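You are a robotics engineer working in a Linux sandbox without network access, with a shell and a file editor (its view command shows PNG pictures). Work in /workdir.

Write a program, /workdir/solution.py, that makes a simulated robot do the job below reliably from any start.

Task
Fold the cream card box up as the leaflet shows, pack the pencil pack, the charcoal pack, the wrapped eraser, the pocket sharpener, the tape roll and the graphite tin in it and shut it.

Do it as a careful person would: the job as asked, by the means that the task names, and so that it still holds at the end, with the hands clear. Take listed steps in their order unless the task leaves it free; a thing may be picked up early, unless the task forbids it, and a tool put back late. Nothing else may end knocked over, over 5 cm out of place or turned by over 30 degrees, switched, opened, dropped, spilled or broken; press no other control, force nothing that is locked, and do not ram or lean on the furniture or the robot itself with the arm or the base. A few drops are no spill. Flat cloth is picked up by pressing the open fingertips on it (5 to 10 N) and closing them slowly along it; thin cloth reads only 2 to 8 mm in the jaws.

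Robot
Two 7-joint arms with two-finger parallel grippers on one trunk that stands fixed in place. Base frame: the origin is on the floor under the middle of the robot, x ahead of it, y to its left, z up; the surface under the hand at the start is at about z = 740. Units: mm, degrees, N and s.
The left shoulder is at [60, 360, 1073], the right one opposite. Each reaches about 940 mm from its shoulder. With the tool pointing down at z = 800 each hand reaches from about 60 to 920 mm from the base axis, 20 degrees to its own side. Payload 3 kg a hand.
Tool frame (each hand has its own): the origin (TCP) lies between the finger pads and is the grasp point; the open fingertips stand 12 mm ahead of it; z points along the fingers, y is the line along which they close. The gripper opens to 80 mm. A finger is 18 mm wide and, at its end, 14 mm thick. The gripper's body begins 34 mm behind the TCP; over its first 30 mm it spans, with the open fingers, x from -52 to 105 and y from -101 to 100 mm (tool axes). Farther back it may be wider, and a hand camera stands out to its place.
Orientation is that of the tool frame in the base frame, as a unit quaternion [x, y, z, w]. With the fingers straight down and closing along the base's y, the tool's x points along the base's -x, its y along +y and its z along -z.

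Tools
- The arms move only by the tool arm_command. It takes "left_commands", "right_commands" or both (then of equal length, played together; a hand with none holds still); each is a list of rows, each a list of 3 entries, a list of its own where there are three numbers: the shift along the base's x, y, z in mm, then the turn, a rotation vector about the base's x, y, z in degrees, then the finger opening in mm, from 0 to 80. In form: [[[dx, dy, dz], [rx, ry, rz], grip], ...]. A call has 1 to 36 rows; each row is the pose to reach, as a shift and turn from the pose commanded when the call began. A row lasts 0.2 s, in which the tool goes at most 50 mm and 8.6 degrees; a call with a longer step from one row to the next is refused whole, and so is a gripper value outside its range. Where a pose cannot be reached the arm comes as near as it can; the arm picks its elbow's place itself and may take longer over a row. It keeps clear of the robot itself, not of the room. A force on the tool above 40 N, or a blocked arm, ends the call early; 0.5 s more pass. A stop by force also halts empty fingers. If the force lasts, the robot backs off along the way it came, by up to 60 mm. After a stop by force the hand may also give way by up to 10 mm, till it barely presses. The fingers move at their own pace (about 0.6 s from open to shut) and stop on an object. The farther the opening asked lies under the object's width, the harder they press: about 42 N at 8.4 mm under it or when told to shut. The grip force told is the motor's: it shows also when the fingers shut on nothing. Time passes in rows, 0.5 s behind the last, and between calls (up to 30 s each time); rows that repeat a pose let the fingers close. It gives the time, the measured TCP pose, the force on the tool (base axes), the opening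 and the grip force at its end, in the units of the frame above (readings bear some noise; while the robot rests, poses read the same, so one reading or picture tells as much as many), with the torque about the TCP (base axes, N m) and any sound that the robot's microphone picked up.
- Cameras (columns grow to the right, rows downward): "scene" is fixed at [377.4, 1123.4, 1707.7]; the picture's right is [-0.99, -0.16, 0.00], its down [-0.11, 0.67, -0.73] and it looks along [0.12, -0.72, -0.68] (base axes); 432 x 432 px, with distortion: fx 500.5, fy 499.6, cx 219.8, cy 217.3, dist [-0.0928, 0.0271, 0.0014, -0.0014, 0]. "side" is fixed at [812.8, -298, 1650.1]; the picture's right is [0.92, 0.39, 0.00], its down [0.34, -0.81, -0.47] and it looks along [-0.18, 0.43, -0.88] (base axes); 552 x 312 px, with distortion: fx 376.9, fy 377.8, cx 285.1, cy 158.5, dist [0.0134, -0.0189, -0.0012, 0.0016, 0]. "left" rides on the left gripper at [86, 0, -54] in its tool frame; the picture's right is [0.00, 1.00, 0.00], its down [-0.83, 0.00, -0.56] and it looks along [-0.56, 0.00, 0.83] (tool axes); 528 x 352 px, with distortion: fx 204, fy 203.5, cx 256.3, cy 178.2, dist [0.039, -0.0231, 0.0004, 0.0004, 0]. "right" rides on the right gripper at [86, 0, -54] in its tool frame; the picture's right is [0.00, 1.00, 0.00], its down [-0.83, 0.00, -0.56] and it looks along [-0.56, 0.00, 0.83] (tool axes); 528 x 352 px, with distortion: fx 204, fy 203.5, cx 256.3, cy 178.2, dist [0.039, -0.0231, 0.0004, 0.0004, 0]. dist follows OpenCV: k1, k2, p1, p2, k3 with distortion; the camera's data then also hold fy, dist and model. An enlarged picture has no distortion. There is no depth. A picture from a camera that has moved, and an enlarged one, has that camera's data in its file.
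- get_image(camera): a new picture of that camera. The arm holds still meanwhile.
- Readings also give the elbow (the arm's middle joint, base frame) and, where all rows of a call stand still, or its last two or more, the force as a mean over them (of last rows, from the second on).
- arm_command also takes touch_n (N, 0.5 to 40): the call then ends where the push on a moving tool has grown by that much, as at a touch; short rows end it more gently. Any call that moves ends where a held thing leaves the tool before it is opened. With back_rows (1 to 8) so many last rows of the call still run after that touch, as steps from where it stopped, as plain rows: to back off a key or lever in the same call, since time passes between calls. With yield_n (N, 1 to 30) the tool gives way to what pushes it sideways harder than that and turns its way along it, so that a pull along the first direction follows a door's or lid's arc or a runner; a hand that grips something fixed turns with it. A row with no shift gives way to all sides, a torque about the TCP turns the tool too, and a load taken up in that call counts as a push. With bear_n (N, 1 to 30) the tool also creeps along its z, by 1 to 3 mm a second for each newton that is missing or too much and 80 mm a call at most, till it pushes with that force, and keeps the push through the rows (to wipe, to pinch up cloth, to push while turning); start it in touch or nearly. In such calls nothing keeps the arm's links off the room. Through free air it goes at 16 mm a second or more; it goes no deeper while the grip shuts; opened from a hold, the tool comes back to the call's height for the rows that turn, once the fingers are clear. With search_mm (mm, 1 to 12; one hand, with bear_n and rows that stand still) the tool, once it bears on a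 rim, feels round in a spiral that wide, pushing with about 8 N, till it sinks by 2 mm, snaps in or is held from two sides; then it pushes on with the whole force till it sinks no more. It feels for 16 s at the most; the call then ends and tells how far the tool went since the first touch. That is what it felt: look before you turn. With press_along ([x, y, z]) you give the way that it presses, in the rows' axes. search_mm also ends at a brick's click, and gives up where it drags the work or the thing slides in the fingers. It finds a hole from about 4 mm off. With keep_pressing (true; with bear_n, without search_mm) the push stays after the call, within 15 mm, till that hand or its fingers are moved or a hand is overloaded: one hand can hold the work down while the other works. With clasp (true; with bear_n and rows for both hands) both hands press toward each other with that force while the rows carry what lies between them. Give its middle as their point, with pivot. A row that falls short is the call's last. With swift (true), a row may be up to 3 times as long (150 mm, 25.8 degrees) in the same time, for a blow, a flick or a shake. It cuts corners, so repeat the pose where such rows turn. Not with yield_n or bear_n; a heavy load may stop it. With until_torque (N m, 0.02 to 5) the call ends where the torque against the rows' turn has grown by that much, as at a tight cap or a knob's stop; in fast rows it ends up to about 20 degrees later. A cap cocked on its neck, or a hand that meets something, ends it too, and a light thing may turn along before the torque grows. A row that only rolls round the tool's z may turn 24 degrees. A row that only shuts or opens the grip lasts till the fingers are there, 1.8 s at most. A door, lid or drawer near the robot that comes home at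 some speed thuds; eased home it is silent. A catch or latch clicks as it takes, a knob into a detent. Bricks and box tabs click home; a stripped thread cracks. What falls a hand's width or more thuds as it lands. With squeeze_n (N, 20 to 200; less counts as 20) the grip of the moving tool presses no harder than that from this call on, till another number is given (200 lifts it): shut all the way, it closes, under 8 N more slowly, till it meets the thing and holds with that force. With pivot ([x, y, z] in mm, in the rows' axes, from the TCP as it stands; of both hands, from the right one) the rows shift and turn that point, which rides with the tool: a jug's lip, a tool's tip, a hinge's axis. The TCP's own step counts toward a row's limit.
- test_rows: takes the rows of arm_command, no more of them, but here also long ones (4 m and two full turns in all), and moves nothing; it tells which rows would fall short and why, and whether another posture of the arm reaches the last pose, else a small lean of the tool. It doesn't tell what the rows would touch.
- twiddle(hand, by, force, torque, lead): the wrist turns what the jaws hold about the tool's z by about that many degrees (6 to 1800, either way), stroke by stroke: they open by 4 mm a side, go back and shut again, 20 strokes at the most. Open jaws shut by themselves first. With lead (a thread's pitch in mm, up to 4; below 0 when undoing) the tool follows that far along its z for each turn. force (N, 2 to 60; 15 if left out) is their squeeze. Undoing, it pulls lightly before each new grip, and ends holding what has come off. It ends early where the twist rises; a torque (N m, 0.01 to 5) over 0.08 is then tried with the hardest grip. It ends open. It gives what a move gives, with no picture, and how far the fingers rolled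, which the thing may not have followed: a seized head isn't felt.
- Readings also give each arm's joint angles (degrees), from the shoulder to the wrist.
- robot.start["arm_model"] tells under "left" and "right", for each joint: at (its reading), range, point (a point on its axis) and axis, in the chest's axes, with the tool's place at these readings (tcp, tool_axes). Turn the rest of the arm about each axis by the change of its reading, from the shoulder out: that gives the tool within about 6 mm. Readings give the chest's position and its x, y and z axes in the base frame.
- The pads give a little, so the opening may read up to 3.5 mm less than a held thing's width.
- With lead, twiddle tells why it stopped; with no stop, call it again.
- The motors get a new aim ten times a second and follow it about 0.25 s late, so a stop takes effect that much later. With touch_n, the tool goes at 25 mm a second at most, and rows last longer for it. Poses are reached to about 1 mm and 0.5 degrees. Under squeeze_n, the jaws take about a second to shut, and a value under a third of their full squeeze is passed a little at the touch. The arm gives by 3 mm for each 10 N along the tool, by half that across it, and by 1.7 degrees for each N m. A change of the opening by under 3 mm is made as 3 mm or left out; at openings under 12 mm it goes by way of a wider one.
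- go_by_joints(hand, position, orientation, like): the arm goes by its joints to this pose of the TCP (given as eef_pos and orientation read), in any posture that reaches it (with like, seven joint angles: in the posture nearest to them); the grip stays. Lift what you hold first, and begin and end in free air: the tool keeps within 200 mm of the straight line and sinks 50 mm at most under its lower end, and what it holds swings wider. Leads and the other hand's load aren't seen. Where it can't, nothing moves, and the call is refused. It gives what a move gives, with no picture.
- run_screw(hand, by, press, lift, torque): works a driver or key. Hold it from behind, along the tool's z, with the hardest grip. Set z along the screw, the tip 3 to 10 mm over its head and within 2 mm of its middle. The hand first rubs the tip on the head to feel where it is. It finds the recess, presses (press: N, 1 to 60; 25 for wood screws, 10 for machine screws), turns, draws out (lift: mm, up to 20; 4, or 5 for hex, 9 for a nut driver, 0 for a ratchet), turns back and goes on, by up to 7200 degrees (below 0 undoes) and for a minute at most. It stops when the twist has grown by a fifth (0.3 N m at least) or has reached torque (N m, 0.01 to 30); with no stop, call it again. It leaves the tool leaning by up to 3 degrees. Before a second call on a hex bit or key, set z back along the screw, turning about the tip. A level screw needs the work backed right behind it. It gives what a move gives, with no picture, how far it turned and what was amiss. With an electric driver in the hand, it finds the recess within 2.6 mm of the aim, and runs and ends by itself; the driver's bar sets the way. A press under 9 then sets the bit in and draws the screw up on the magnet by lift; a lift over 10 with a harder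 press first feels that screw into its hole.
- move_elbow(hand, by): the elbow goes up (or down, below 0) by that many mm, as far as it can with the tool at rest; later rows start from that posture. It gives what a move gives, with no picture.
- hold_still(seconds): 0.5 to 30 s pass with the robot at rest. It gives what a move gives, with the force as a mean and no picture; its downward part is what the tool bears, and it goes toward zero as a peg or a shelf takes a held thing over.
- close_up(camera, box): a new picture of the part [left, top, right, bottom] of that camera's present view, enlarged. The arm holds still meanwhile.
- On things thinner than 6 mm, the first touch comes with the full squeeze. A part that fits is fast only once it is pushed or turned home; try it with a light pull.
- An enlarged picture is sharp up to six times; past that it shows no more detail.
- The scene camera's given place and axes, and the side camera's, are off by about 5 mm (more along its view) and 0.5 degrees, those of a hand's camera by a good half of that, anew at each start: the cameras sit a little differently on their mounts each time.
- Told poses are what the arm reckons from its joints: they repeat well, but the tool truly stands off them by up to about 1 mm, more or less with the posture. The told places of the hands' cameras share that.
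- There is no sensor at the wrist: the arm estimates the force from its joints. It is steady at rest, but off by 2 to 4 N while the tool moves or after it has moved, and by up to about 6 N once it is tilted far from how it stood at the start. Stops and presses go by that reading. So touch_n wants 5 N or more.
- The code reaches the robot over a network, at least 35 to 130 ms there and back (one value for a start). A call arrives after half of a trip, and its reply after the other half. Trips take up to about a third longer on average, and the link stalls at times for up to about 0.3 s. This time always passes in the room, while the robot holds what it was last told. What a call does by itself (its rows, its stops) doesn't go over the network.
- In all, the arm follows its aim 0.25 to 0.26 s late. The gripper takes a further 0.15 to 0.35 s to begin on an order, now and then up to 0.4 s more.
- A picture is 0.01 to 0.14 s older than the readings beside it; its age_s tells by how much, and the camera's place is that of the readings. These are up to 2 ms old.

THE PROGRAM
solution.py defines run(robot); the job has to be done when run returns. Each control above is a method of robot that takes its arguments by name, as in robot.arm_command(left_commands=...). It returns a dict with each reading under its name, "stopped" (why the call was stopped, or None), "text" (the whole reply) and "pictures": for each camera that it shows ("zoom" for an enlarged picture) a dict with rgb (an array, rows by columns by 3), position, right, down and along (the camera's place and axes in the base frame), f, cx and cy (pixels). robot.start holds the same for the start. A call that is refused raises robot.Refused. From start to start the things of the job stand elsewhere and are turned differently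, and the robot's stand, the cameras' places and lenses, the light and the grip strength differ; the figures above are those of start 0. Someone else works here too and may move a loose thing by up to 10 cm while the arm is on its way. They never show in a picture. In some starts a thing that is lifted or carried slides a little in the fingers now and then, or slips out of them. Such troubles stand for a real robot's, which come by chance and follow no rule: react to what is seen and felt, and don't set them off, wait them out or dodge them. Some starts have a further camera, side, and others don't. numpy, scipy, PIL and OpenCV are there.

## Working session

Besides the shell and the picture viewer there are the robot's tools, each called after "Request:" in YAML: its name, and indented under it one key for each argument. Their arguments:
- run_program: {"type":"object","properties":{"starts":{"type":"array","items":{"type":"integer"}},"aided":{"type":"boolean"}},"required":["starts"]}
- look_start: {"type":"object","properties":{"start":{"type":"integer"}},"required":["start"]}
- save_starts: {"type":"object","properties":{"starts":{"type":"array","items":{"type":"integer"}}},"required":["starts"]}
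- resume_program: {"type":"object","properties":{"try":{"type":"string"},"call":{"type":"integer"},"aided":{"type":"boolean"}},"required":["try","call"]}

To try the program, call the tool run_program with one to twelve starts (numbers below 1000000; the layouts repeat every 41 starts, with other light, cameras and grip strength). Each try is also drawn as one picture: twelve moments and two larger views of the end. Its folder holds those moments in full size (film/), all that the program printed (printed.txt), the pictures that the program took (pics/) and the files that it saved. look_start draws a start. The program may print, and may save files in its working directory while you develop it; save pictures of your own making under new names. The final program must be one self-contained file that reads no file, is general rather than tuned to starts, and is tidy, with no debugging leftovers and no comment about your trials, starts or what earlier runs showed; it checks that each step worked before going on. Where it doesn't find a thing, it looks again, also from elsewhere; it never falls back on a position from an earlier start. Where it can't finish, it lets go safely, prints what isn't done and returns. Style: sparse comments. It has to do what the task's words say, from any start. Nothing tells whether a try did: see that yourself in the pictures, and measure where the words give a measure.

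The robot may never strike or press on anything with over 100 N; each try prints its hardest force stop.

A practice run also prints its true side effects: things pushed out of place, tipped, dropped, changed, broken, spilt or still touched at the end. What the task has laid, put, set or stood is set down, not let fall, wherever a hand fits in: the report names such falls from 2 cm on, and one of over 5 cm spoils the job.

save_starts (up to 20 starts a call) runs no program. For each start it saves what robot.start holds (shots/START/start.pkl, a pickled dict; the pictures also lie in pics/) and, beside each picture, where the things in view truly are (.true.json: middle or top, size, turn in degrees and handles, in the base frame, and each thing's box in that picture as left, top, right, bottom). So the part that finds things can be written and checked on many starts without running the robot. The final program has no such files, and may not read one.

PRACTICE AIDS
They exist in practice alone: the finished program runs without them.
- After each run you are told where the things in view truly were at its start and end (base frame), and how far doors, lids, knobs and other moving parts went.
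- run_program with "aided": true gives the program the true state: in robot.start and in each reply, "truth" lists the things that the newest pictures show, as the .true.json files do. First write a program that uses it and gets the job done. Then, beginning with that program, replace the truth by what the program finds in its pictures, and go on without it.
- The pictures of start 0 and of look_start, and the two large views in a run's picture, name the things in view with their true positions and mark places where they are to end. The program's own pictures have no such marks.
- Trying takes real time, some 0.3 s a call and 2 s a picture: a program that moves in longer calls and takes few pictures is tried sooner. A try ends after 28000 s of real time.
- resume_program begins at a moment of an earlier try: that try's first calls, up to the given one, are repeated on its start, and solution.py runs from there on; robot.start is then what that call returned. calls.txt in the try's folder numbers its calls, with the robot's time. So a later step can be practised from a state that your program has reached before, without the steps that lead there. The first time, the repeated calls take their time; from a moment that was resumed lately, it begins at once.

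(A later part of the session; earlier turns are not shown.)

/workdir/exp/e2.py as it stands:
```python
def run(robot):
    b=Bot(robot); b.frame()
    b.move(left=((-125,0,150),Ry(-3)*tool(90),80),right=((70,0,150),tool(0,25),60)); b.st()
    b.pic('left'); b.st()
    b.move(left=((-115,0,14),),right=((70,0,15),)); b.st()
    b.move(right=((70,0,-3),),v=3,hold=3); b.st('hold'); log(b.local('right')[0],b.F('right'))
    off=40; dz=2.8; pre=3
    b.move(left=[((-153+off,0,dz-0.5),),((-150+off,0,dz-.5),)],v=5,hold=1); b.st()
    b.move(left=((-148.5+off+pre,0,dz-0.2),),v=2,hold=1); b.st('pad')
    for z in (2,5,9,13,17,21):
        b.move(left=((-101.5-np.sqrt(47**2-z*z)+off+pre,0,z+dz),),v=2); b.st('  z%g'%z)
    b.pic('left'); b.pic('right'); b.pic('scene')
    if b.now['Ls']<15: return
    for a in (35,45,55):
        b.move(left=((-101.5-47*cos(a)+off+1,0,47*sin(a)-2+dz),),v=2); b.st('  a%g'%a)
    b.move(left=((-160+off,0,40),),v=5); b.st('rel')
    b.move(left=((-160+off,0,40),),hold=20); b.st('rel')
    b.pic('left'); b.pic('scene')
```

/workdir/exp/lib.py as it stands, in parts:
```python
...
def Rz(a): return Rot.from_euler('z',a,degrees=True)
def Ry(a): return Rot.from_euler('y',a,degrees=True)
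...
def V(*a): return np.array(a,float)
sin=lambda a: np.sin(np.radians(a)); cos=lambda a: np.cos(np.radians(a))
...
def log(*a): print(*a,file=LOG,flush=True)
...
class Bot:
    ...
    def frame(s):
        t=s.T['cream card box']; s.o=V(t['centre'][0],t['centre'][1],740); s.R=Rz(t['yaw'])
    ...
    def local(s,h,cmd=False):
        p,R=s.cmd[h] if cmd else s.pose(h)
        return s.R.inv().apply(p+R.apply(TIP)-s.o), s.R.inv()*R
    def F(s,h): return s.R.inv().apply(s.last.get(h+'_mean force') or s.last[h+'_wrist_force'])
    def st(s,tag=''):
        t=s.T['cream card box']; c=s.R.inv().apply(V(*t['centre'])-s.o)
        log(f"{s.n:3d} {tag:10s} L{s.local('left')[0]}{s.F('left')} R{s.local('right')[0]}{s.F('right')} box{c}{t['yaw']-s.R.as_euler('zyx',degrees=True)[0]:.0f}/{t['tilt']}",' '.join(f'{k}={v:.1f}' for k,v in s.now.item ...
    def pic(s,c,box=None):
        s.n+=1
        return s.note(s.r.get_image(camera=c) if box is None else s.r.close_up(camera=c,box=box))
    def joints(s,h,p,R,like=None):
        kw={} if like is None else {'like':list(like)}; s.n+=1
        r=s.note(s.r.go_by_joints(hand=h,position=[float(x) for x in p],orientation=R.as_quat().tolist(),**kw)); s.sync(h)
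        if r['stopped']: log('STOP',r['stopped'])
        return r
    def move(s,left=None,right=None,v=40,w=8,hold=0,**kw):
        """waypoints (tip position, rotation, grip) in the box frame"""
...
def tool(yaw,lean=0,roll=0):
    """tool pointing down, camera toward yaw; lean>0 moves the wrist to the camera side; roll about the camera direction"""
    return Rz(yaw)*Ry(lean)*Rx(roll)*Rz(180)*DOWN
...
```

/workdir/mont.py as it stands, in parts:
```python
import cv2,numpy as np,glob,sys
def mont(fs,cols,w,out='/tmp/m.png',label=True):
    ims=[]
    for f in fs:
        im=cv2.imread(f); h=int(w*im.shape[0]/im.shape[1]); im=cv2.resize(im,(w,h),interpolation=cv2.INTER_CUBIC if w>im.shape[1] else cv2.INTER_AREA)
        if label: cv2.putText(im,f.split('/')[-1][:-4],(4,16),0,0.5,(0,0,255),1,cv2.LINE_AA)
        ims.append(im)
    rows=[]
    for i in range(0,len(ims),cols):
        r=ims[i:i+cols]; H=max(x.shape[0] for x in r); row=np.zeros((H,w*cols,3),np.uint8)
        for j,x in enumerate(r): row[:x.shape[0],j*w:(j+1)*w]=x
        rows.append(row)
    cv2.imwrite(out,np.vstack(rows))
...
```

Request:
run_program:
  starts: [2]
  aided: true

```text
start 2: the program ran to its end; ended at 90 s after 66 calls; force stops 0; side effects: none; picture: runs/014_start2/film.png
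truly, at the start (base frame, mm): cream card box middle [540.0, 159.0, 741.0], turned -94.0 degrees; pencil pack middle [459.0, -186.0, 753.0], turned 105.0 degrees; cream card box inside top [542.0, 159.0, 743.0], turned -94.0 degrees; charcoal pack middle [521.0, -179.0, 753.0], turned 105.0 degrees; wrapped eraser middle [590.0, -200.0, 753.0], turned 105.0 degrees; pocket sharpener middle [565.0, -108.0, 755.0], turned 105.0 degrees; tape roll middle [652.0, -184.0, 754.0], turned 105.0 degrees; graphite tin middle [627.0, -91.0, 754.0], turned 105.0 degrees; cream card box back wall middle [640.0, 152.0, 741.0], turned to -0.0 degrees (shut 90.0, open 0.0); goods tray middle [551.0, -161.0, 746.0], turned 105.0 degrees; cream card box lid middle [735.0, 147.0, 741.0], turned to 0.0 degrees (shut 90.0, open 0.0); cream card box left back ear middle [647.0, 277.0, 741.0], turned to 0.0 degrees (shut 90.0, open 0.0); cream card box right back ear middle [632.0, 28.0, 741.0], turned to 0.0 degrees (shut 90.0, open 0.0); cream card box left side middle [548.0, 284.0, 741.0], turned to 0.0 degrees (shut 90.0, open 0.0); cream card box right side middle [532.0, 34.0, 741.0], turned to 0.0 degrees (shut 90.0, open 0.0); cream card box left lid wing middle [745.0, 261.0, 741.0], turned to 0.0 degrees (shut 90.0, open 0.0)
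truly, at the end (base frame, mm): cream card box middle [540.0, 159.0, 741.0], turned -94.0 degrees; pencil pack middle [459.0, -186.0, 753.0], turned 105.0 degrees; cream card box inside top [542.0, 159.0, 743.0], turned -94.0 degrees; charcoal pack middle [521.0, -179.0, 753.0], turned 105.0 degrees; wrapped eraser middle [590.0, -200.0, 753.0], turned 105.0 degrees; pocket sharpener middle [565.0, -108.0, 755.0], turned 105.0 degrees; tape roll middle [652.0, -184.0, 754.0], turned 105.0 degrees; graphite tin middle [627.0, -91.0, 754.0], turned 105.0 degrees; cream card box right side middle [532.0, 34.0, 741.0], turned to 0.0 degrees (shut 90.0, open 0.0); cream card box left side middle [548.0, 284.0, 741.0], turned to 0.0 degrees (shut 90.0, open 0.0); cream card box left front ear middle [446.0, 290.0, 741.0], turned to -0.0 degrees (shut 90.0, open 0.0); cream card box right front ear middle [430.0, 40.0, 741.0], turned to -0.0 degrees (shut 90.0, open 0.0); cream card box right back ear middle [632.0, 28.0, 741.0], turned to 0.0 degrees (shut 90.0, open 0.0); cream card box left back ear middle [647.0, 277.0, 741.0], turned to 0.0 degrees (shut 90.0, open 0.0); goods tray middle [551.0, -161.0, 746.0], turned 105.0 degrees; cream card box front wall middle [440.0, 165.0, 741.0], turned to -0.0 degrees (shut 90.0, open 0.0)
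truly, parts that move: cream card box back wall turns from 90 (shut) to 0 (open) degrees: -0 at the start, -0 to -0 on the way, -0 at the end; cream card box lid turns from 90 (shut) to 0 (open) degrees: 0 at the start, 0 to 0 on the way, 0 at the end; cream card box left back ear turns from 90 (shut) to 0 (open) degrees: 0 at the start, 0 to 0 on the way, 0 at the end; cream card box right back ear turns from 90 (shut) to 0 (open) degrees: 0 at the start, 0 to 0 on the way, 0 at the end; cream card box left side turns from 90 (shut) to 0 (open) degrees: 0 at the start, 0 to 0 on the way, 0 at the end; cream card box right side turns from 90 (shut) to 0 (open) degrees: 0 at the start, 0 to 0 on the way, 0 at the end; cream card box left lid wing turns from 90 (shut) to 0 (open) degrees: 0 at the start, 0 to 0 on the way, 0 at the end; cream card box left front ear turns from 90 (shut) to 0 (open) degrees: -0 at the start, -0 to -0 on the way, -0 at the end
```

```bash
cd /workdir; R=$(ls -d runs/* | tail -1); cat $R/log.txt | cut -c1-900
```

```text
  1            L[-249.7   -0.8  149.6][1.5 0.8 0.4] R[ 99.8  -0.5 149.4][0.2 1.4 0.2] box[-59.  20.   1.]-4/0 
{'stopped': None, 'text': 'left hand would fall short: row 27, 28, 29, 30, 31, 32, 33, 34, 35 (row 27: the arm would meet the other arm; short by 10.0 mm and 0.0 degrees; no clear posture reaches the last pose from here; it does with the tool turned by [-21.0, -21.0, 0.0] degrees about the base axes)', 'left hand would fall short': 'row 27, 28, 29, 30, 31, 32, 33, 34, 35 (row 27: the arm would meet the other arm; short by 10.0 mm and 0.0 degrees; no clear posture reaches the last pose from here; it does with the tool turned by [-21.0, -21.0, 0.0] degrees about the base axes)'}
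R 0 0 L 180 0 0 gap 100.0 the arm would meet the other arm
R 0 0 L 180 25 0 gap 19.0 the arm would meet the other arm
R 0 0 L 180 45 0 gap -20.0 the arm would meet the other arm
R 0 0 L 90 0 0 gap 100.0 the arm would meet the other arm
R 0 0 L 270 0 0 gap 99.0 the arm would meet the other arm
R 0 0 L 270 0 25 gap 20.0 the arm would meet the other arm
R 0 0 L 270 0 -25 gap 199.0 the arm would meet the other arm
R 0 25 L 180 0 0 gap 30.0 the arm would meet the other arm
R 0 25 L 180 25 0 gap -23.0 the arm would meet the other arm
R 0 25 L 180 45 0 gap every row is in reach 
R 0 25 L 90 0 0 gap 20.0 the arm would meet the other arm
R 0 25 L 270 0 0 gap 30.0 the arm would meet the other arm
R 0 25 L 270 0 25 gap -10.0 the arm would meet the other arm
R 0 25 L 270 0 -25 gap 110.0 the arm would meet the other arm
R -90 0 L 180 0 0 gap 99.0 the arm would meet the other arm
R -90 0 L 180 25 0 gap 39.0 the arm would meet the other arm
R -90 0 L 180 45 0 gap 9.0 the arm would meet the other arm
R -90 0 L 90 0 0 gap 98.0 the arm would meet the other arm
R -90 0 L 270 0 0 gap 100.0 the arm would meet the other arm
R -90 0 L 270 0 25 gap 50.0 the arm would meet the other arm
R -90 0 L 270 0 -25 gap 211.0 the arm would meet the other arm
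R 90 0 L 180 0 0 gap 99.0 the arm would meet the other arm
R 90 0 L 180 25 0 gap 20.0 the arm would meet the other arm
R 90 0 L 180 45 0 gap -1.0 the arm would meet the other arm
R 90 0 L 90 0 0 gap 98.0 the arm would meet the other arm
R 90 0 L 270 0 0 gap 100.0 the arm would meet the other arm
R 90 0 L 270 0 25 gap 30.0 the arm would meet the other arm
R 90 0 L 270 0 -25 gap 205.0 the arm would meet the other arm
```

```bash
cd /workdir
sed -i 's/Ry(-3)\*tool(90),80),right=((70,0,150),tool(0,25),60))/Ry(-3)*tool(270),80),right=((55,0,150),tool(0,10),60))/; s/(70,0,15)/(55,0,15)/; s/(70,0,-3)/(55,0,-5)/' exp/e2.py; cat exp/lib.py exp/e2.py > solution.py
```

```text
(no output)
```

Request:
run_program:
  starts: [2]
  aided: true

```text
start 2: the program ran to its end; ended at 17 s after 15 calls; force stops 0; side effects: set box is still touched; picture: runs/015_start2/film.png
truly, at the start (base frame, mm): cream card box middle [540.0, 159.0, 741.0], turned -94.0 degrees; pencil pack middle [459.0, -186.0, 753.0], turned 105.0 degrees; cream card box inside top [542.0, 159.0, 743.0], turned -94.0 degrees; charcoal pack middle [521.0, -179.0, 753.0], turned 105.0 degrees; wrapped eraser middle [590.0, -200.0, 753.0], turned 105.0 degrees; pocket sharpener middle [565.0, -108.0, 755.0], turned 105.0 degrees; tape roll middle [652.0, -184.0, 754.0], turned 105.0 degrees; graphite tin middle [627.0, -91.0, 754.0], turned 105.0 degrees; cream card box back wall middle [640.0, 152.0, 741.0], turned to -0.0 degrees (shut 90.0, open 0.0); goods tray middle [551.0, -161.0, 746.0], turned 105.0 degrees; cream card box lid middle [735.0, 147.0, 741.0], turned to 0.0 degrees (shut 90.0, open 0.0); cream card box left back ear middle [647.0, 277.0, 741.0],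 turned to 0.0 degrees (shut 90.0, open 0.0); cream card box right back ear middle [632.0, 28.0, 741.0], turned to 0.0 degrees (shut 90.0, open 0.0); cream card box left side middle [548.0, 284.0, 741.0], turned to 0.0 degrees (shut 90.0, open 0.0); cream card box right side middle [532.0, 34.0, 741.0], turned to 0.0 degrees (shut 90.0, open 0.0); cream card box left lid wing middle [745.0, 261.0, 741.0], turned to 0.0 degrees (shut 90.0, open 0.0)
truly, at the end (base frame, mm): cream card box middle [541.0, 159.0, 741.0], turned -94.0 degrees; pencil pack middle [459.0, -186.0, 753.0], turned 105.0 degrees; cream card box inside top [543.0, 159.0, 743.0], turned -94.0 degrees; charcoal pack middle [521.0, -179.0, 753.0], turned 105.0 degrees; wrapped eraser middle [590.0, -200.0, 753.0], turned 105.0 degrees; pocket sharpener middle [565.0, -108.0, 755.0], turned 105.0 degrees; tape roll middle [652.0, -184.0, 754.0], turned 105.0 degrees; graphite tin middle [627.0, -91.0, 754.0], turned 105.0 degrees; cream card box left side middle [549.0, 284.0, 742.0], turned to 0.0 degrees (shut 90.0, open 0.0); cream card box right side middle [533.0, 34.0, 742.0], turned to 0.0 degrees (shut 90.0, open 0.0); cream card box left back ear middle [648.0, 277.0, 742.0], turned to 0.0 degrees (shut 90.0, open 0.0); cream card box left front ear middle [447.0, 290.0, 742.0], turned to 0.0 degrees (shut 90.0, open 0.0); cream card box back wall middle [641.0, 153.0, 741.0], turned to 0.0 degrees (shut 90.0, open 0.0); cream card box front wall middle [441.0, 165.0, 742.0], turned to 0.0 degrees (shut 90.0, open 0.0); cream card box right back ear middle [633.0, 28.0, 742.0], turned to 0.0 degrees (shut 90.0, open 0.0); cream card box right front ear middle [431.0, 41.0, 742.0], turned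 to 0.0 degrees (shut 90.0, open 0.0)
truly, parts that move: cream card box back wall turns from 90 (shut) to 0 (open) degrees: -0 at the start, -0 to -0 on the way, 0 at the end; cream card box lid turns from 90 (shut) to 0 (open) degrees: 0 at the start, 0 to 0 on the way, 0 at the end; cream card box left back ear turns from 90 (shut) to 0 (open) degrees: 0 at the start, 0 to 0 on the way, 0 at the end; cream card box right back ear turns from 90 (shut) to 0 (open) degrees: 0 at the start, 0 to 0 on the way, 0 at the end; cream card box left side turns from 90 (shut) to 0 (open) degrees: 0 at the start, 0 to 9.8 on the way, 0 at the end; cream card box right side turns from 90 (shut) to 0 (open) degrees: 0 at the start, 0 to 0 on the way, 0 at the end; cream card box left lid wing turns from 90 (shut) to 0 (open) degrees: 0 at the start, 0 to 0 on the way, 0 at the end; cream card box left front ear turns from 90 (shut) to 0 (open) degrees: -0 at the start, -0 to -0 on the way, 0 at the end
```

```bash
cd /workdir; R=$(ls -d runs/* | tail -1); cat $R/log.txt | sed 's/ R\[[^]]*\]\[[^]]*\]//'
```

```text
  1            L[-125.    -0.3  149.9][0.7 0.  1.3] box[0. 0. 1.]0/0 
  2            L[-125.    -0.3  149.9][0.7 0.  1.3] box[0. 0. 1.]0/0 
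  3            L[-114.8   -0.6   13.8][0.5 0.8 1.1] box[0. 0. 1.]0/0 
  4 hold       L[-115.    -0.8   14.1][0.2 1.3 0.7] box[-0.1  1.   1. ]0/0 
[54.7  0.3  3.5] [ 4.8 -4.6 16.7]
  5            L[-110.1   -0.2    2.7][-0.7 -0.6  3.4] box[-0.1  1.   1. ]0/0 
  6 pad        L[-108.6   -0.2    2.8][-8.3  1.2  1.4] box[-0.1  1.   1. ]0/0 
  7   z2       L[-108.3   -0.     4.5][-9.2  1.8  0.4] box[-0.1  1.   1. ]0/0 Ls=2.1
  8   z5       L[-108.1   -0.6    7.5][-7.1  1.1 -0.1] box[-0.1  1.   1. ]0/0 Ls=5.7
  9   z9       L[-107.7   -0.1   10.9][-8.8 -0.1 -1.3] box[-0.1  1.   1. ]0/0 Ls=9.8
 10   z13      L[-103.2   -0.3   15.8][-0.8  0.4  1.6] box[-0.1  1.   1. ]0/0 
 11   z17      L[-102.2    0.1   19.7][-0.3  0.6  0.2] box[-0.1  1.   1. ]0/0 
 12   z21      L[-100.9   -0.    23.8][ 0.9  0.9 -0.5] box[-0.1  1.   1. ]0/0 
```

```bash
cd /workdir; cat > exp/e2.py <<'E'
def run(robot):
    b=Bot(robot); b.frame()
    b.move(left=((-125,0,150),Ry(-3)*tool(270),80),right=((55,0,150),tool(0,10),60)); b.st()
    b.pic('left'); b.st()
    b.move(left=((-115,0,14),),right=((55,0,15),)); b.st()
    b.move(right=((55,0,-9),),v=3,hold=3); b.st('hold'); log(b.local('right')[0],b.F('right'))
    def P(x,z,t):
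        R=Ry(-t)*tool(270); return (V(x,0,z)+Ry(-t).apply([40,0,0]),R,80)
    for pre,k in ((6,0),(4,1.5),(6,1)):
        b.move(left=[(b.local('left',True)[0]+V(-10,0,3),),P(-156,15,3),P(-154,0.3,3),P(-151,0.3,3)],v=5,hold=1)
        b.move(left=P(-148.5+pre,0.5,3),v=2,hold=1); b.st('pre%g k%g'%(pre,k))
        for a in (3,6,9,12,16,20,25):
            L=47-pre
            b.move(left=P(-101.5-L*cos(a),0.5+47*sin(a)-pre*sin(a)*.5,min(25,3+k*a)),v=2); b.st('  a%g'%a)
            if b.now['Ls']<a-5: break
        else: break
    else: return
    b.pic('left'); b.pic('right'); b.pic('scene')
    b.move(left=P(-156,20,3),v=2); b.st('rel')
    b.move(left=P(-156,20,3),hold=20); b.st('rel')
E
cat exp/lib.py exp/e2.py > solution.py; pip list 2>/dev/null | head -40 | tr '\n' ';' | tr -s ' '
```

```text
(no output)
```

Request:
run_program:
  starts: [2]
  aided: true

```text
start 2: the program ran to its end; ended at 26 s after 18 calls; force stops 0; side effects: set box is still touched; picture: runs/016_start2/film.png
truly, at the start (base frame, mm): cream card box middle [540.0, 159.0, 741.0], turned -94.0 degrees; pencil pack middle [459.0, -186.0, 753.0], turned 105.0 degrees; cream card box inside top [542.0, 159.0, 743.0], turned -94.0 degrees; charcoal pack middle [521.0, -179.0, 753.0], turned 105.0 degrees; wrapped eraser middle [590.0, -200.0, 753.0], turned 105.0 degrees; pocket sharpener middle [565.0, -108.0, 755.0], turned 105.0 degrees; tape roll middle [652.0, -184.0, 754.0], turned 105.0 degrees; graphite tin middle [627.0, -91.0, 754.0], turned 105.0 degrees; cream card box back wall middle [640.0, 152.0, 741.0], turned to -0.0 degrees (shut 90.0, open 0.0); goods tray middle [551.0, -161.0, 746.0], turned 105.0 degrees; cream card box lid middle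 [735.0, 147.0, 741.0], turned to 0.0 degrees (shut 90.0, open 0.0); cream card box left back ear middle [647.0, 277.0, 741.0], turned to 0.0 degrees (shut 90.0, open 0.0); cream card box right back ear middle [632.0, 28.0, 741.0], turned to 0.0 degrees (shut 90.0, open 0.0); cream card box left side middle [548.0, 284.0, 741.0], turned to 0.0 degrees (shut 90.0, open 0.0); cream card box right side middle [532.0, 34.0, 741.0], turned to 0.0 degrees (shut 90.0, open 0.0); cream card box left lid wing middle [745.0, 261.0, 741.0], turned to 0.0 degrees (shut 90.0, open 0.0)
truly, at the end (base frame, mm): cream card box middle [541.0, 159.0, 741.0], turned -93.0 degrees; pencil pack middle [459.0, -186.0, 753.0], turned 105.0 degrees; cream card box inside top [543.0, 159.0, 743.0], turned -93.0 degrees; charcoal pack middle [521.0, -179.0, 753.0], turned 105.0 degrees; wrapped eraser middle [590.0, -200.0, 753.0], turned 105.0 degrees; pocket sharpener middle [565.0, -108.0, 755.0], turned 105.0 degrees; tape roll middle [652.0, -184.0, 754.0], turned 105.0 degrees; graphite tin middle [627.0, -91.0, 754.0], turned 105.0 degrees; cream card box left side middle [549.0, 284.0, 744.0], turned to 6.4 degrees (shut 90.0, open 0.0); cream card box right side middle [534.0, 34.0, 741.0], turned to 0.0 degrees (shut 90.0, open 0.0); cream card box left back ear middle [648.0, 277.0, 744.0], turned to 0.0 degrees (shut 90.0, open 0.0); cream card box left front ear middle [447.0, 290.0, 744.0], turned to 0.0 degrees (shut 90.0, open 0.0); cream card box front wall middle [441.0, 165.0, 742.0], turned to 0.0 degrees (shut 90.0, open 0.0); cream card box back wall middle [642.0, 153.0, 741.0], turned to 0.0 degrees (shut 90.0, open 0.0); cream card box right back ear middle [633.0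, 28.0, 742.0], turned to 0.0 degrees (shut 90.0, open 0.0); cream card box right front ear middle [432.0, 40.0, 742.0], turned to 0.0 degrees (shut 90.0, open 0.0)
truly, parts that move: cream card box back wall turns from 90 (shut) to 0 (open) degrees: -0 at the start, -0 to -0 on the way, 0 at the end; cream card box lid turns from 90 (shut) to 0 (open) degrees: 0 at the start, 0 to 0 on the way, 0 at the end; cream card box left back ear turns from 90 (shut) to 0 (open) degrees: 0 at the start, 0 to 0 on the way, 0 at the end; cream card box right back ear turns from 90 (shut) to 0 (open) degrees: 0 at the start, 0 to 0 on the way, 0 at the end; cream card box left side turns from 90 (shut) to 0 (open) degrees: 0 at the start, 0 to 23.5 on the way, 6.4 at the end; cream card box right side turns from 90 (shut) to 0 (open) degrees: 0 at the start, 0 to 0 on the way, 0 at the end; cream card box left lid wing turns from 90 (shut) to 0 (open) degrees: 0 at the start, 0 to 0 on the way, 0 at the end; cream card box left front ear turns from 90 (shut) to 0 (open) degrees: -0 at the start, -0 to -0 on the way, 0 at the end
```

```bash
cd /workdir; R=$(ls -d runs/* | tail -1); cat $R/log.txt | sed 's/ R\[[^]]*\]\[[^]]*\]//'
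```

```text
  1            L[-125.5   -0.4  150.1][0.9 0.2 1. ] box[0. 0. 1.]0/0 
  2            L[-125.5   -0.4  150.1][0.9 0.2 1. ] box[0. 0. 1.]0/0 
  3            L[-114.5    0.5   14. ][0.4 1.1 1.4] box[0. 0. 1.]0/0 
  4 hold       L[-114.7   -0.6   14.3][0.4 1.2 0.8] box[-0.1  1.   1. ]0/0 
[54.3  0.2  3.7] [ 6.6 -6.1 23.4]
  6 pre6 k0    L[-108.4   -0.5    2.8][-15.4   1.9   0.3] box[-0.1  1.   1. ]0/0 
  7   a3       L[-108.4   -0.2    4.1][-14.4  -0.2   0.8] box[-0.1  1.   1. ]0/0 Ls=1.5
  8   a6       L[-108.    -0.3    6.3][-15.2   1.3  -0.1] box[-0.1  1.   1. ]0/0 Ls=4.3
  9   a9       L[-107.7   -0.     9.7][-15.8   1.5  -0.6] box[-0.1  1.   1. ]0/0 Ls=8.3
 10   a12      L[-107.4   -0.    10.7][-16.4   0.9  -1.2] box[-0.1  1.   1. ]0/0 Ls=9.9
 11   a16      L[-106.5   -0.    13.9][-14.3   1.8  -0.7] box[-0.1  1.   1. ]0/0 Ls=13.7
 12   a20      L[-105.9   -0.1   17.2][-13.6   1.9  -0.2] box[-0.1  1.   1. ]1/0 Ls=17.9
 13   a25      L[-104.1    0.1   21.5][-13.    1.7   0.4] box[-0.1  1.   1. ]1/0 Ls=23.5
 17 rel        L[-115.6   -0.2   22.4][ 1.1 -0.   0.9] box[-0.1  1.   1. ]1/0 Ls=6.4
 18 rel        L[-115.6   -0.2   22.4][ 1.1 -0.   0.9] box[-0.1  1.   1. ]1/0 Ls=6.4
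```

```bash
cd /workdir; cat > exp/e2.py <<'E'
def run(robot):
    b=Bot(robot); b.frame()
    b.move(left=((-125,0,150),Ry(-3)*tool(270),80),right=((70,0,150),tool(0,10),60)); b.st()
    b.pic('left'); b.st()
    b.move(left=((-115,0,14),),right=((70,0,15),)); b.st()
    b.move(right=((70,0,-9),),v=3,hold=3); b.st('hold'); log(b.local('right')[0],b.F('right'))
    def P(x,z,t):
        R=Ry(-t)*tool(270); return (V(x,0,z)+Ry(-t).apply([40,0,0]),R,80)
    pre=6
    b.move(left=[P(-156,15,3),P(-154,0.3,3),P(-151,0.3,3)],v=5,hold=1)
    b.move(left=P(-148.5+pre,0.5,3),v=2,hold=1); b.st('pre')
    b.move(left=[P(-101.5-47*cos(a)+pre,0.5+47*sin(a),3) for a in (3,6,9,12,16,20,25,30)],v=3); b.st('30')
    b.move(left=[P(-101.5-47*cos(a)+pr,0.5+47*sin(a)-dz,3) for a,pr,dz in ((35,5,1),(40,4,2),(45,3,4),(50,2,7),(55,1,10),(60,0,13))],v=3); b.st('60')
    b.move(left=P(-160,28,3),v=5); b.st('rel')
    b.move(left=[P(-160,70,3),((-170,0,70),tool(180),0),((-170,0,20),)],hold=2); b.st('rel')
    for a in (60,75,90,90,100,110,120,130,140):
        if a<=90: z=20; x=-101.5-(z-1.3)/np.tan(np.radians(a))-1.3/sin(a)-9
        else: z=47*sin(a)-14; x=-101.5-47*cos(a)-1.3-9
        if a>90: z=20; x=-101.5-(z-1.3)/np.tan(np.radians(a))-1.3/sin(a)-9
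        z=25 if a>90 else 20; x=-101.5-(z-1.3)/np.tan(np.radians(a))-1.3/sin(a)-9
        if a<90: x=min(x,-101.5-47*cos(a)-9-1.3*sin(a))
        b.move(left=((x,0,z),),v=6,hold=2); b.st('a%d'%a)
        if a in(90,120): b.move(left=((x,0,z),),hold=25); b.st(' +5s')
        b.move(left=((x-25,0,z),),v=6,hold=2); b.st('  rel')
    b.move(left=((x-25,0,z),),hold=35); b.st('  rel')
    b.pic('left'); b.pic('right'); b.pic('scene')
E
cat exp/lib.py exp/e2.py > solution.py
```

```text
(no output)
```

Request:
run_program:
  starts: [2]
  aided: true

```text
start 2: the program ran to its end; ended at 86 s after 35 calls; force stops 0; side effects: set box is still touched; picture: runs/017_start2/film.png
truly, at the start (base frame, mm): cream card box middle [540.0, 159.0, 741.0], turned -94.0 degrees; pencil pack middle [459.0, -186.0, 753.0], turned 105.0 degrees; cream card box inside top [542.0, 159.0, 743.0], turned -94.0 degrees; charcoal pack middle [521.0, -179.0, 753.0], turned 105.0 degrees; wrapped eraser middle [590.0, -200.0, 753.0], turned 105.0 degrees; pocket sharpener middle [565.0, -108.0, 755.0], turned 105.0 degrees; tape roll middle [652.0, -184.0, 754.0], turned 105.0 degrees; graphite tin middle [627.0, -91.0, 754.0], turned 105.0 degrees; cream card box back wall middle [640.0, 152.0, 741.0], turned to -0.0 degrees (shut 90.0, open 0.0); goods tray middle [551.0, -161.0, 746.0], turned 105.0 degrees; cream card box lid middle [735.0, 147.0, 741.0], turned to 0.0 degrees (shut 90.0, open 0.0); cream card box left back ear middle [647.0, 277.0, 741.0], turned to 0.0 degrees (shut 90.0, open 0.0); cream card box right back ear middle [632.0, 28.0, 741.0], turned to 0.0 degrees (shut 90.0, open 0.0); cream card box left side middle [548.0, 284.0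, 741.0], turned to 0.0 degrees (shut 90.0, open 0.0); cream card box right side middle [532.0, 34.0, 741.0], turned to 0.0 degrees (shut 90.0, open 0.0); cream card box left lid wing middle [745.0, 261.0, 741.0], turned to 0.0 degrees (shut 90.0, open 0.0)
truly, at the end (base frame, mm): cream card box middle [542.0, 160.0, 741.0], turned -93.0 degrees; pencil pack middle [459.0, -186.0, 753.0], turned 105.0 degrees; cream card box inside top [544.0, 160.0, 743.0], turned -93.0 degrees; charcoal pack middle [521.0, -179.0, 753.0], turned 105.0 degrees; wrapped eraser middle [590.0, -200.0, 753.0], turned 105.0 degrees; pocket sharpener middle [565.0, -108.0, 755.0], turned 105.0 degrees; tape roll middle [652.0, -184.0, 754.0], turned 105.0 degrees; graphite tin middle [627.0, -91.0, 754.0], turned 105.0 degrees; cream card box left side middle [549.0, 285.0, 746.0], turned to 11.9 degrees (shut 90.0, open 0.0); cream card box right side middle [535.0, 35.0, 741.0], turned to 0.0 degrees (shut 90.0, open 0.0); cream card box left back ear middle [649.0, 279.0, 746.0], turned to 0.0 degrees (shut 90.0, open 0.0); cream card box left front ear middle [447.0, 291.0, 746.0], turned to 0.0 degrees (shut 90.0, open 0.0); cream card box right back ear middle [634.0, 30.0, 742.0], turned to 0.0 degrees (shut 90.0, open 0.0); cream card box right front ear middle [432.0, 42.0, 742.0], turned to 0.0 degrees (shut 90.0, open 0.0); cream card box back wall middle [642.0, 154.0, 741.0], turned to 0.0 degrees (shut 90.0, open 0.0); cream card box front wall middle [442.0, 166.0, 742.0], turned to 0.0 degrees (shut 90.0, open 0.0)
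truly, parts that move: cream card box back wall turns from 90 (shut) to 0 (open) degrees: -0 at the start, -0 to -0 on the way, 0 at the end; cream card box lid turns from 90 (shut) to 0 (open) degrees: 0 at the start, 0 to 0 on the way, 0 at the end; cream card box left back ear turns from 90 (shut) to 0 (open) degrees: 0 at the start, 0 to 0 on the way, 0 at the end; cream card box right back ear turns from 90 (shut) to 0 (open) degrees: 0 at the start, 0 to 0 on the way, 0 at the end; cream card box left side turns from 90 (shut) to 0 (open) degrees: 0 at the start, 0 to 29.9 on the way, 11.9 at the end; cream card box right side turns from 90 (shut) to 0 (open) degrees: 0 at the start, 0 to 0 on the way, 0 at the end; cream card box left lid wing turns from 90 (shut) to 0 (open) degrees: 0 at the start, 0 to 0 on the way, 0 at the end; cream card box left front ear turns from 90 (shut) to 0 (open) degrees: -0 at the start, -0 to -0 on the way, 0 at the end
```

```bash
cd /workdir; R=$(ls -d runs/* | tail -1); cat $R/log.txt | sed 's/ R\[[^]]*\]\[[^]]*\]//'
```

```text
  1            L[-124.7   -0.2  149.8][0.6 0.2 1.3] box[0. 0. 1.]0/0 
  2            L[-124.7   -0.2  149.8][0.6 0.2 1.3] box[0. 0. 1.]0/0 
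  3            L[-115.1    0.1   13.7][0.5 0.9 0.8] box[0. 0. 1.]0/0 
  4 hold       L[-115.    -0.4   14.4][0.2 1.1 0.5] box[-0.1  1.   1. ]0/0 
[69.5  0.4  3.5] [ 7.  -6.7 23. ]
  6 pre        L[-108.4    0.3    2.6][-12.4  -0.6   3.2] box[-0.1  1.   1. ]0/0 
  7 30         L[-102.3    0.5   26.1][-13.9   0.7   2.6] box[-0.1  1.   1. ]0/0 Ls=29.9
  8 60         L[-85.1  -0.2  29.8][0.2 0.8 1. ] box[-0.1  1.   1. ]0/0 Ls=11.9
  9 rel        L[-120.2   -0.    29.2][0.6 0.5 2.1] box[-0.1  1.   1. ]0/0 Ls=11.9
 10 rel        L[-170.3    0.1   19.1][ 0.9 -0.   1.4] box[-0.1  1.   1. ]1/0 Ls=11.9
 11 a60        L[-134.7    0.    19.3][-0.3  0.3  0.6] box[-0.1  1.   1. ]1/0 Ls=11.9
 12   rel      L[-160.6   -0.    19.1][1.7 0.1 0.8] box[-0.1  1.   1. ]1/0 Ls=11.9
 13 a75        L[-124.1   -0.    19.5][0.4 1.2 1.3] box[-0.1  1.   1. ]1/0 Ls=11.9
 14   rel      L[-149.2    0.1   19.2][0.7 0.1 0.9] box[-1.1  0.9  1. ]1/0 Ls=11.9
 15 a90        L[-111.8   -0.2   19.2][-0.5  1.3  1. ] box[-1.1  0.9  1. ]1/0 Ls=11.9
 16  +5s       L[-111.9   -0.2   19.2][-0.5  1.4  1. ] box[-1.1  1.9  1. ]1/0 Ls=11.9
 17   rel      L[-136.8   -0.1   19.2][1.  0.8 1.6] box[-1.1  1.9  1. ]1/0 Ls=11.9
 18 a90        L[-112.2   -0.3   19.5][-0.4  1.6  0.2] box[-1.1  1.9  1. ]1/0 Ls=11.9
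 19  +5s       L[-112.1   -0.2   19.5][-0.7  1.9  0.3] box[-1.1  1.9  1. ]1/0 Ls=11.9
 20   rel      L[-136.7   -0.    19.8][1.1 0.3 0.7] box[-1.1  1.9  1. ]1/0 Ls=11.9
 21 a100       L[-107.8    0.4   24.4][0.2 0.9 1.4] box[-1.1  1.9  1. ]1/0 Ls=11.9
 22   rel      L[-133.     0.1   24.8][2.1 0.3 1.3] box[-1.1  1.9  1. ]1/0 Ls=11.9
 23 a110       L[-103.3   -0.2   24.4][-0.6  0.7  1.5] box[-1.1  1.9  1. ]1/0 Ls=11.9
 24   rel      L[-128.1   -0.    24. ][1.4 0.8 0.8] box[-1.1  1.9  1. ]1/0 Ls=11.9
 25 a120       L[-98.1  -0.1  24.1][0.3 0.6 1.4] box[-1.1  1.9  1. ]1/0 Ls=11.9
 26  +5s       L[-98.2  -0.2  24.1][0.7 0.8 1.6] box[-1.1  1.9  1. ]1/0 Ls=11.9
 27   rel      L[-123.4    0.1   24.5][1.5 1.8 1.2] box[-1.1  1.9  1. ]1/0 Ls=11.9
 28 a130       L[-92.2  -0.7  24.2][-0.4  1.   1. ] box[-1.1  1.9  1. ]1/0 Ls=11.9
 29   rel      L[-116.5   -0.4   24.6][1.2 0.7 0.9] box[-1.1  1.9  1. ]1/0 Ls=11.9
 30 a140       L[-83.8   0.2  24.7][-1.   1.2  0.7] box[-1.1  1.9  1. ]1/0 Ls=11.9
 31   rel      L[-109.    -0.1   24.8][1.2 0.3 1.2] box[-1.1  1.9  1. ]1/0 Ls=11.9
 32   rel      L[-108.9   -0.1   24.8][1.4 0.2 1.2] box[-1.1  1.9  1. ]1/0 Ls=11.9
```

```bash
cd /workdir
cat > exp/e2.py <<'E'
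def run(robot):
    b=Bot(robot); b.o=V(541.5,159.5,740); b.R=Rz(-93.3)
    def P(x,z,t):
        R=tool(180,t); return (V(x,0,z)+R.apply([9,0,0]),R,0)
    b.move(left=[P(-165,20,20),P(-160,6.8,20)],v=6,hold=2); b.st()
    b.move(left=[P(-145,6.8,20)],v=3,hold=2); b.st()
    b.move(left=[P(-135,10,20)],v=3,hold=2); b.st()
    for a in (45,60,75,90,90,100,110,120,130,140):
        r=36; x=-101.5-r*cos(a)-1.3*sin(a); z=1.3+r*sin(a)-1.3*cos(a); t=max(20,105-a) if a<90 else 10
        b.move(left=P(x,z,min(t,45)),v=4,hold=2); b.st('a%d'%a)
        if a in(90,120): b.move(left=P(x,z,t),hold=25); b.st(' +5s')
        a2=a-28; x=-101.5-r*cos(a2)-1.3*sin(a2); z=1.3+r*sin(a2)-1.3*cos(a2)
        if a>=60: b.move(left=P(x,z,45 if a<100 else 20),v=6,hold=2); b.st('  rel')
    b.move(left=P(x,z,20),hold=35); b.st('  rel')
    b.pic('left'); b.pic('right'); b.pic('scene')
E
cat exp/lib.py exp/e2.py > solution.py
```

```text
(no output)
```

Request:
resume_program:
  try: "017_start2"
  call: 10
  aided: true

```text
start 2: the program ran to its end; ended at 91 s after 29 calls; force stops 2, the hardest at 55 N; side effects: none; picture: runs/018_start2/film.png
truly, at the start (base frame, mm): cream card box middle [540.0, 159.0, 741.0], turned -94.0 degrees; pencil pack middle [459.0, -186.0, 753.0], turned 105.0 degrees; cream card box inside top [542.0, 159.0, 743.0], turned -94.0 degrees; charcoal pack middle [521.0, -179.0, 753.0], turned 105.0 degrees; wrapped eraser middle [590.0, -200.0, 753.0], turned 105.0 degrees; pocket sharpener middle [565.0, -108.0, 755.0], turned 105.0 degrees; tape roll middle [652.0, -184.0, 754.0], turned 105.0 degrees; graphite tin middle [627.0, -91.0, 754.0], turned 105.0 degrees; cream card box back wall middle [640.0, 152.0, 741.0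], turned to -0.0 degrees (shut 90.0, open 0.0); goods tray middle [551.0, -161.0, 746.0], turned 105.0 degrees; cream card box lid middle [735.0, 147.0, 741.0], turned to 0.0 degrees (shut 90.0, open 0.0); cream card box left back ear middle [647.0, 277.0, 741.0], turned to 0.0 degrees (shut 90.0, open 0.0); cream card box right back ear middle [632.0, 28.0, 741.0], turned to 0.0 degrees (shut 90.0, open 0.0); cream card box left side middle [548.0, 284.0, 741.0], turned to 0.0 degrees (shut 90.0, open 0.0); cream card box right side middle [532.0, 34.0, 741.0], turned to 0.0 degrees (shut 90.0, open 0.0); cream card box left lid wing middle [745.0, 261.0, 741.0], turned to 0.0 degrees (shut 90.0, open 0.0)
truly, at the end (base frame, mm): cream card box middle [542.0, 134.0, 742.0], turned -94.0 degrees; pencil pack middle [459.0, -186.0, 753.0], turned 105.0 degrees; cream card box inside top [544.0, 134.0, 743.0], turned -94.0 degrees; charcoal pack middle [521.0, -180.0, 753.0], turned 105.0 degrees; wrapped eraser middle [590.0, -201.0, 753.0], turned 105.0 degrees; pocket sharpener middle [566.0, -108.0, 755.0], turned 105.0 degrees; tape roll middle [652.0, -185.0, 754.0], turned 105.0 degrees; graphite tin middle [628.0, -92.0, 754.0], turned 105.0 degrees; cream card box left side middle [550.0, 257.0, 751.0], turned to 24.7 degrees (shut 90.0, open 0.0); cream card box right side middle [534.0, 9.0, 742.0], turned to 1.3 degrees (shut 90.0, open 0.0); cream card box left front ear middle [447.0, 263.0, 751.0], turned to -0.1 degrees (shut 90.0, open 0.0); cream card box left back ear middle [649.0, 250.0, 751.0], turned to -0.0 degrees (shut 90.0, open 0.0); cream card box front wall middle [442.0, 140.0, 742.0], turned to 0.3 degrees (shut 90.0, open 0.0);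 cream card box back wall middle [642.0, 128.0, 742.0], turned to 0.0 degrees (shut 90.0, open 0.0); cream card box right back ear middle [634.0, 3.0, 742.0], turned to 0.2 degrees (shut 90.0, open 0.0); cream card box right front ear middle [432.0, 15.0, 742.0], turned to 0.1 degrees (shut 90.0, open 0.0)
truly, parts that move: cream card box back wall turns from 90 (shut) to 0 (open) degrees: -0 at the start, -0 to 1.1 on the way, 0 at the end; cream card box lid turns from 90 (shut) to 0 (open) degrees: 0 at the start, 0 to 0 on the way, 0 at the end; cream card box left back ear turns from 90 (shut) to 0 (open) degrees: 0 at the start, 0 to 0 on the way, -0 at the end; cream card box right back ear turns from 90 (shut) to 0 (open) degrees: 0 at the start, 0 to 0.2 on the way, 0.2 at the end; cream card box left side turns from 90 (shut) to 0 (open) degrees: 0 at the start, 0 to 53.8 on the way, 24.7 at the end; cream card box right side turns from 90 (shut) to 0 (open) degrees: 0 at the start, 0 to 4.1 on the way, 1.3 at the end; cream card box left lid wing turns from 90 (shut) to 0 (open) degrees: 0 at the start, 0 to 0 on the way, 0 at the end; cream card box left front ear turns from 90 (shut) to 0 (open) degrees: -0 at the start, -0.1 to -0 on the way, -0.1 at the end
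```

```bash
cd /workdir; R=$(ls -d runs/* | tail -1); cat $R/log.txt | sed 's/ R\[[^]]*\]\[[^]]*\]//'
```

```text
  1            L[-167.8    0.6    3.5][0.  0.9 0.9] box[ 0.5 -0.5  1. ]0/0 Ls=11.9
  2            L[-154.1    0.2    4.3][-2.9  1.3  0.7] box[ 0.5 -0.5  1. ]0/0 Ls=14.0
  3            L[-147.     1.3    8.2][-9.7  0.6  2.1] box[ 0.5 -0.5  1. ]-1/0 Ls=28.9
   >> stopped in row 5 (left hand): the force on the tool passed its limit at 43 N (the readings are from after the stop); the commanded pose is now the measured one
  4 a45        L[-136.1    1.1   17.4][-1.3  1.6 -0.3] box[5.5 0.8 6. ]-1/3 Ls=26.1 Rs=2.8 fw=0.4 bw=0.7
  5 a60        L[-128.6   -0.2   25. ][-3.1  1.5 -1.5] box[6.5 0.9 9. ]-1/4 Ls=32.6 Rs=4.1 fw=0.4 bw=1.1
  6   rel      L[-134.9    0.1   18.5][12.8  0.  21.3] box[6.5 0.9 8. ]-1/3 Ls=25.0 Rs=3.4 fw=0.4 bw=0.9
  7 a75        L[-122.5    0.4   31. ][-3.7  1.3 -0.5] box[7.4 1.9 5. ]-1/2 Ls=53.8 Rs=2.3 fw=0.4 bw=0.5
   >> stopped in row 5 (left hand): the force on the tool passed its limit at 55 N (the readings are from after the stop); the commanded pose is now the measured one
  8   rel      L[-132.4   -0.6   21.4][ 4.1 -5.5 20.9] box[8.5 1.  6. ]-1/3 Ls=30.6 Rs=2.6 fw=0.4 bw=0.6
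  9 a90        L[-112.7   -0.1   34.9][-4.2  1.2  0.2] box[26.4  2.   7. ]-1/3 Ls=48.5 Rs=2.9 fw=0.4 bw=0.7 RB=0.2
 10  +5s       L[-112.7   -0.    34.9][-4.2  1.3  0.1] box[26.4  2.   7. ]-1/3 Ls=48.5 Rs=2.9 fw=0.4 bw=0.7 RB=0.2
 11   rel      L[-125.5    0.1   26.7][0.8 2.5 0.3] box[25.4  2.   2. ]-1/0 Ls=24.7 Rs=1.3 fw=0.3 RB=0.2
 12 a90        L[-111.2   -0.1   36.5][-0.3  0.9  0.4] box[25.4  2.   2. ]-1/0 Ls=24.7 Rs=1.3 fw=0.3 RB=0.2
 13  +5s       L[-111.2   -0.2   36.4][0.3 0.5 0.4] box[25.4  2.   2. ]-1/0 Ls=24.7 Rs=1.3 fw=0.3 RB=0.2
 14   rel      L[-125.    -0.2   26.6][ 0.9  1.2 -0. ] box[25.4  2.   2. ]-1/0 Ls=24.7 Rs=1.3 fw=0.3 RB=0.2
 15 a100       L[-104.5   -0.3   35.9][-0.2  0.6  0.7] box[25.4  2.   2. ]-1/0 Ls=24.7 Rs=1.3 fw=0.3 RB=0.2
 16   rel      L[-121.5    0.    32.7][0.9 0.9 0.7] box[25.4  2.   2. ]-1/0 Ls=24.7 Rs=1.3 fw=0.3 RB=0.2
 17 a110       L[-98.6   0.   34.8][-0.2  0.5  0.7] box[25.4  2.   2. ]-1/0 Ls=24.7 Rs=1.3 fw=0.3 RB=0.2
 18   rel      L[-115.5   -0.3   33.6][1.1 1.5 0.9] box[25.4  2.   2. ]-1/0 Ls=24.7 Rs=1.3 fw=0.3 RB=0.2
 19 a120       L[-92.7   0.1  32.4][-0.1  1.4  0.7] box[25.4  2.   2. ]-1/0 Ls=24.7 Rs=1.3 fw=0.3 RB=0.2
 20  +5s       L[-92.7  -0.   32.4][-0.   1.6  0.7] box[25.4  2.   2. ]-1/0 Ls=24.7 Rs=1.3 fw=0.3 RB=0.2
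 21   rel      L[-109.3    0.    34.2][0.3 1.4 0.2] box[25.4  2.   2. ]-1/0 Ls=24.7 Rs=1.3 fw=0.3 RB=0.2
 22 a130       L[-87.5  -0.1  28.8][-1.2  0.6  1. ] box[25.4  2.   2. ]-1/0 Ls=24.7 Rs=1.3 fw=0.3 RB=0.2
 23   rel      L[-103.1   -0.5   33.7][0.9 0.3 0.6] box[25.4  2.   2. ]-1/0 Ls=24.7 Rs=1.3 fw=0.3 RB=0.2
 24 a140       L[-82.7  -0.2  24.2][0.5 0.9 0.6] box[25.4  2.   2. ]-1/0 Ls=24.7 Rs=1.3 fw=0.3 RB=0.2
 25   rel      L[-96.6   0.2  31.7][0.7 1.2 0.4] box[25.4  2.   2. ]-1/0 Ls=24.7 Rs=1.3 fw=0.3 RB=0.2
 26   rel      L[-96.6   0.2  31.8][0.7 1.4 0.5] box[25.4  2.   2. ]-1/0 Ls=24.7 Rs=1.3 fw=0.3 RB=0.2
```

```bash
cd /workdir; cat > /tmp/g.py <<'E'
import cv2,numpy as np,json
from scipy.spatial.transform import Rotation as Rot
def rect(f,ext,sc):
    im=cv2.imread(f); c=json.load(open(f[:-3]+'json'))
    u,v=np.meshgrid(np.arange(int((ext[1]-ext[0])*sc))/sc+ext[0],ext[3]-np.arange(int((ext[3]-ext[2])*sc))/sc)
    P=Rot.from_euler('z',-93.7,degrees=True).apply(np.stack([u,v,0*u],-1).reshape(-1,3)).reshape(*u.shape,3)+[540.3,159,742.6]-np.array(c['position'])
    z=P@c['along']; x=c['cx']+c['f']*(P@c['right'])/z; y=c['cy']+c.get('fy',c['f'])*(P@c['down'])/z
    o=cv2.remap(im,x.astype(np.float32),y.astype(np.float32),cv2.INTER_CUBIC)
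    o=np.clip((o.astype(float)-60)*1.4,0,255).astype(np.uint8)
    for a in range(-200,320,20):
        X=int((a-ext[0])*sc); Y=int((ext[3]-a)*sc)
        cv2.putText(o,str(a),(X,12),0,.4,(0,0,255)); cv2.putText(o,str(a),(0,Y),0,.4,(0,0,255))
    for a in range(-200,320,10):
        for b in range(-200,320,10):
            cv2.circle(o,(int((a-ext[0])*sc),int((ext[3]-b)*sc)),1,(255,0,0) if a%20==0 and b%20==0 else (255,180,100),-1)
    return o
a=rect('runs/004_start2/pics/008_zoom.png',(-160,160,-190,140),3)
b=rect('runs/004_start2/pics/004_zoom.png',(-160,160,100,320),3)
b=np.vstack([b,np.zeros((a.shape[0]-b.shape[0],b.shape[1],3),np.uint8)])
cv2.imwrite('/tmp/m.png',np.hstack([a,b]))
E
python3 /tmp/g.py
```

```text
(no output)
```

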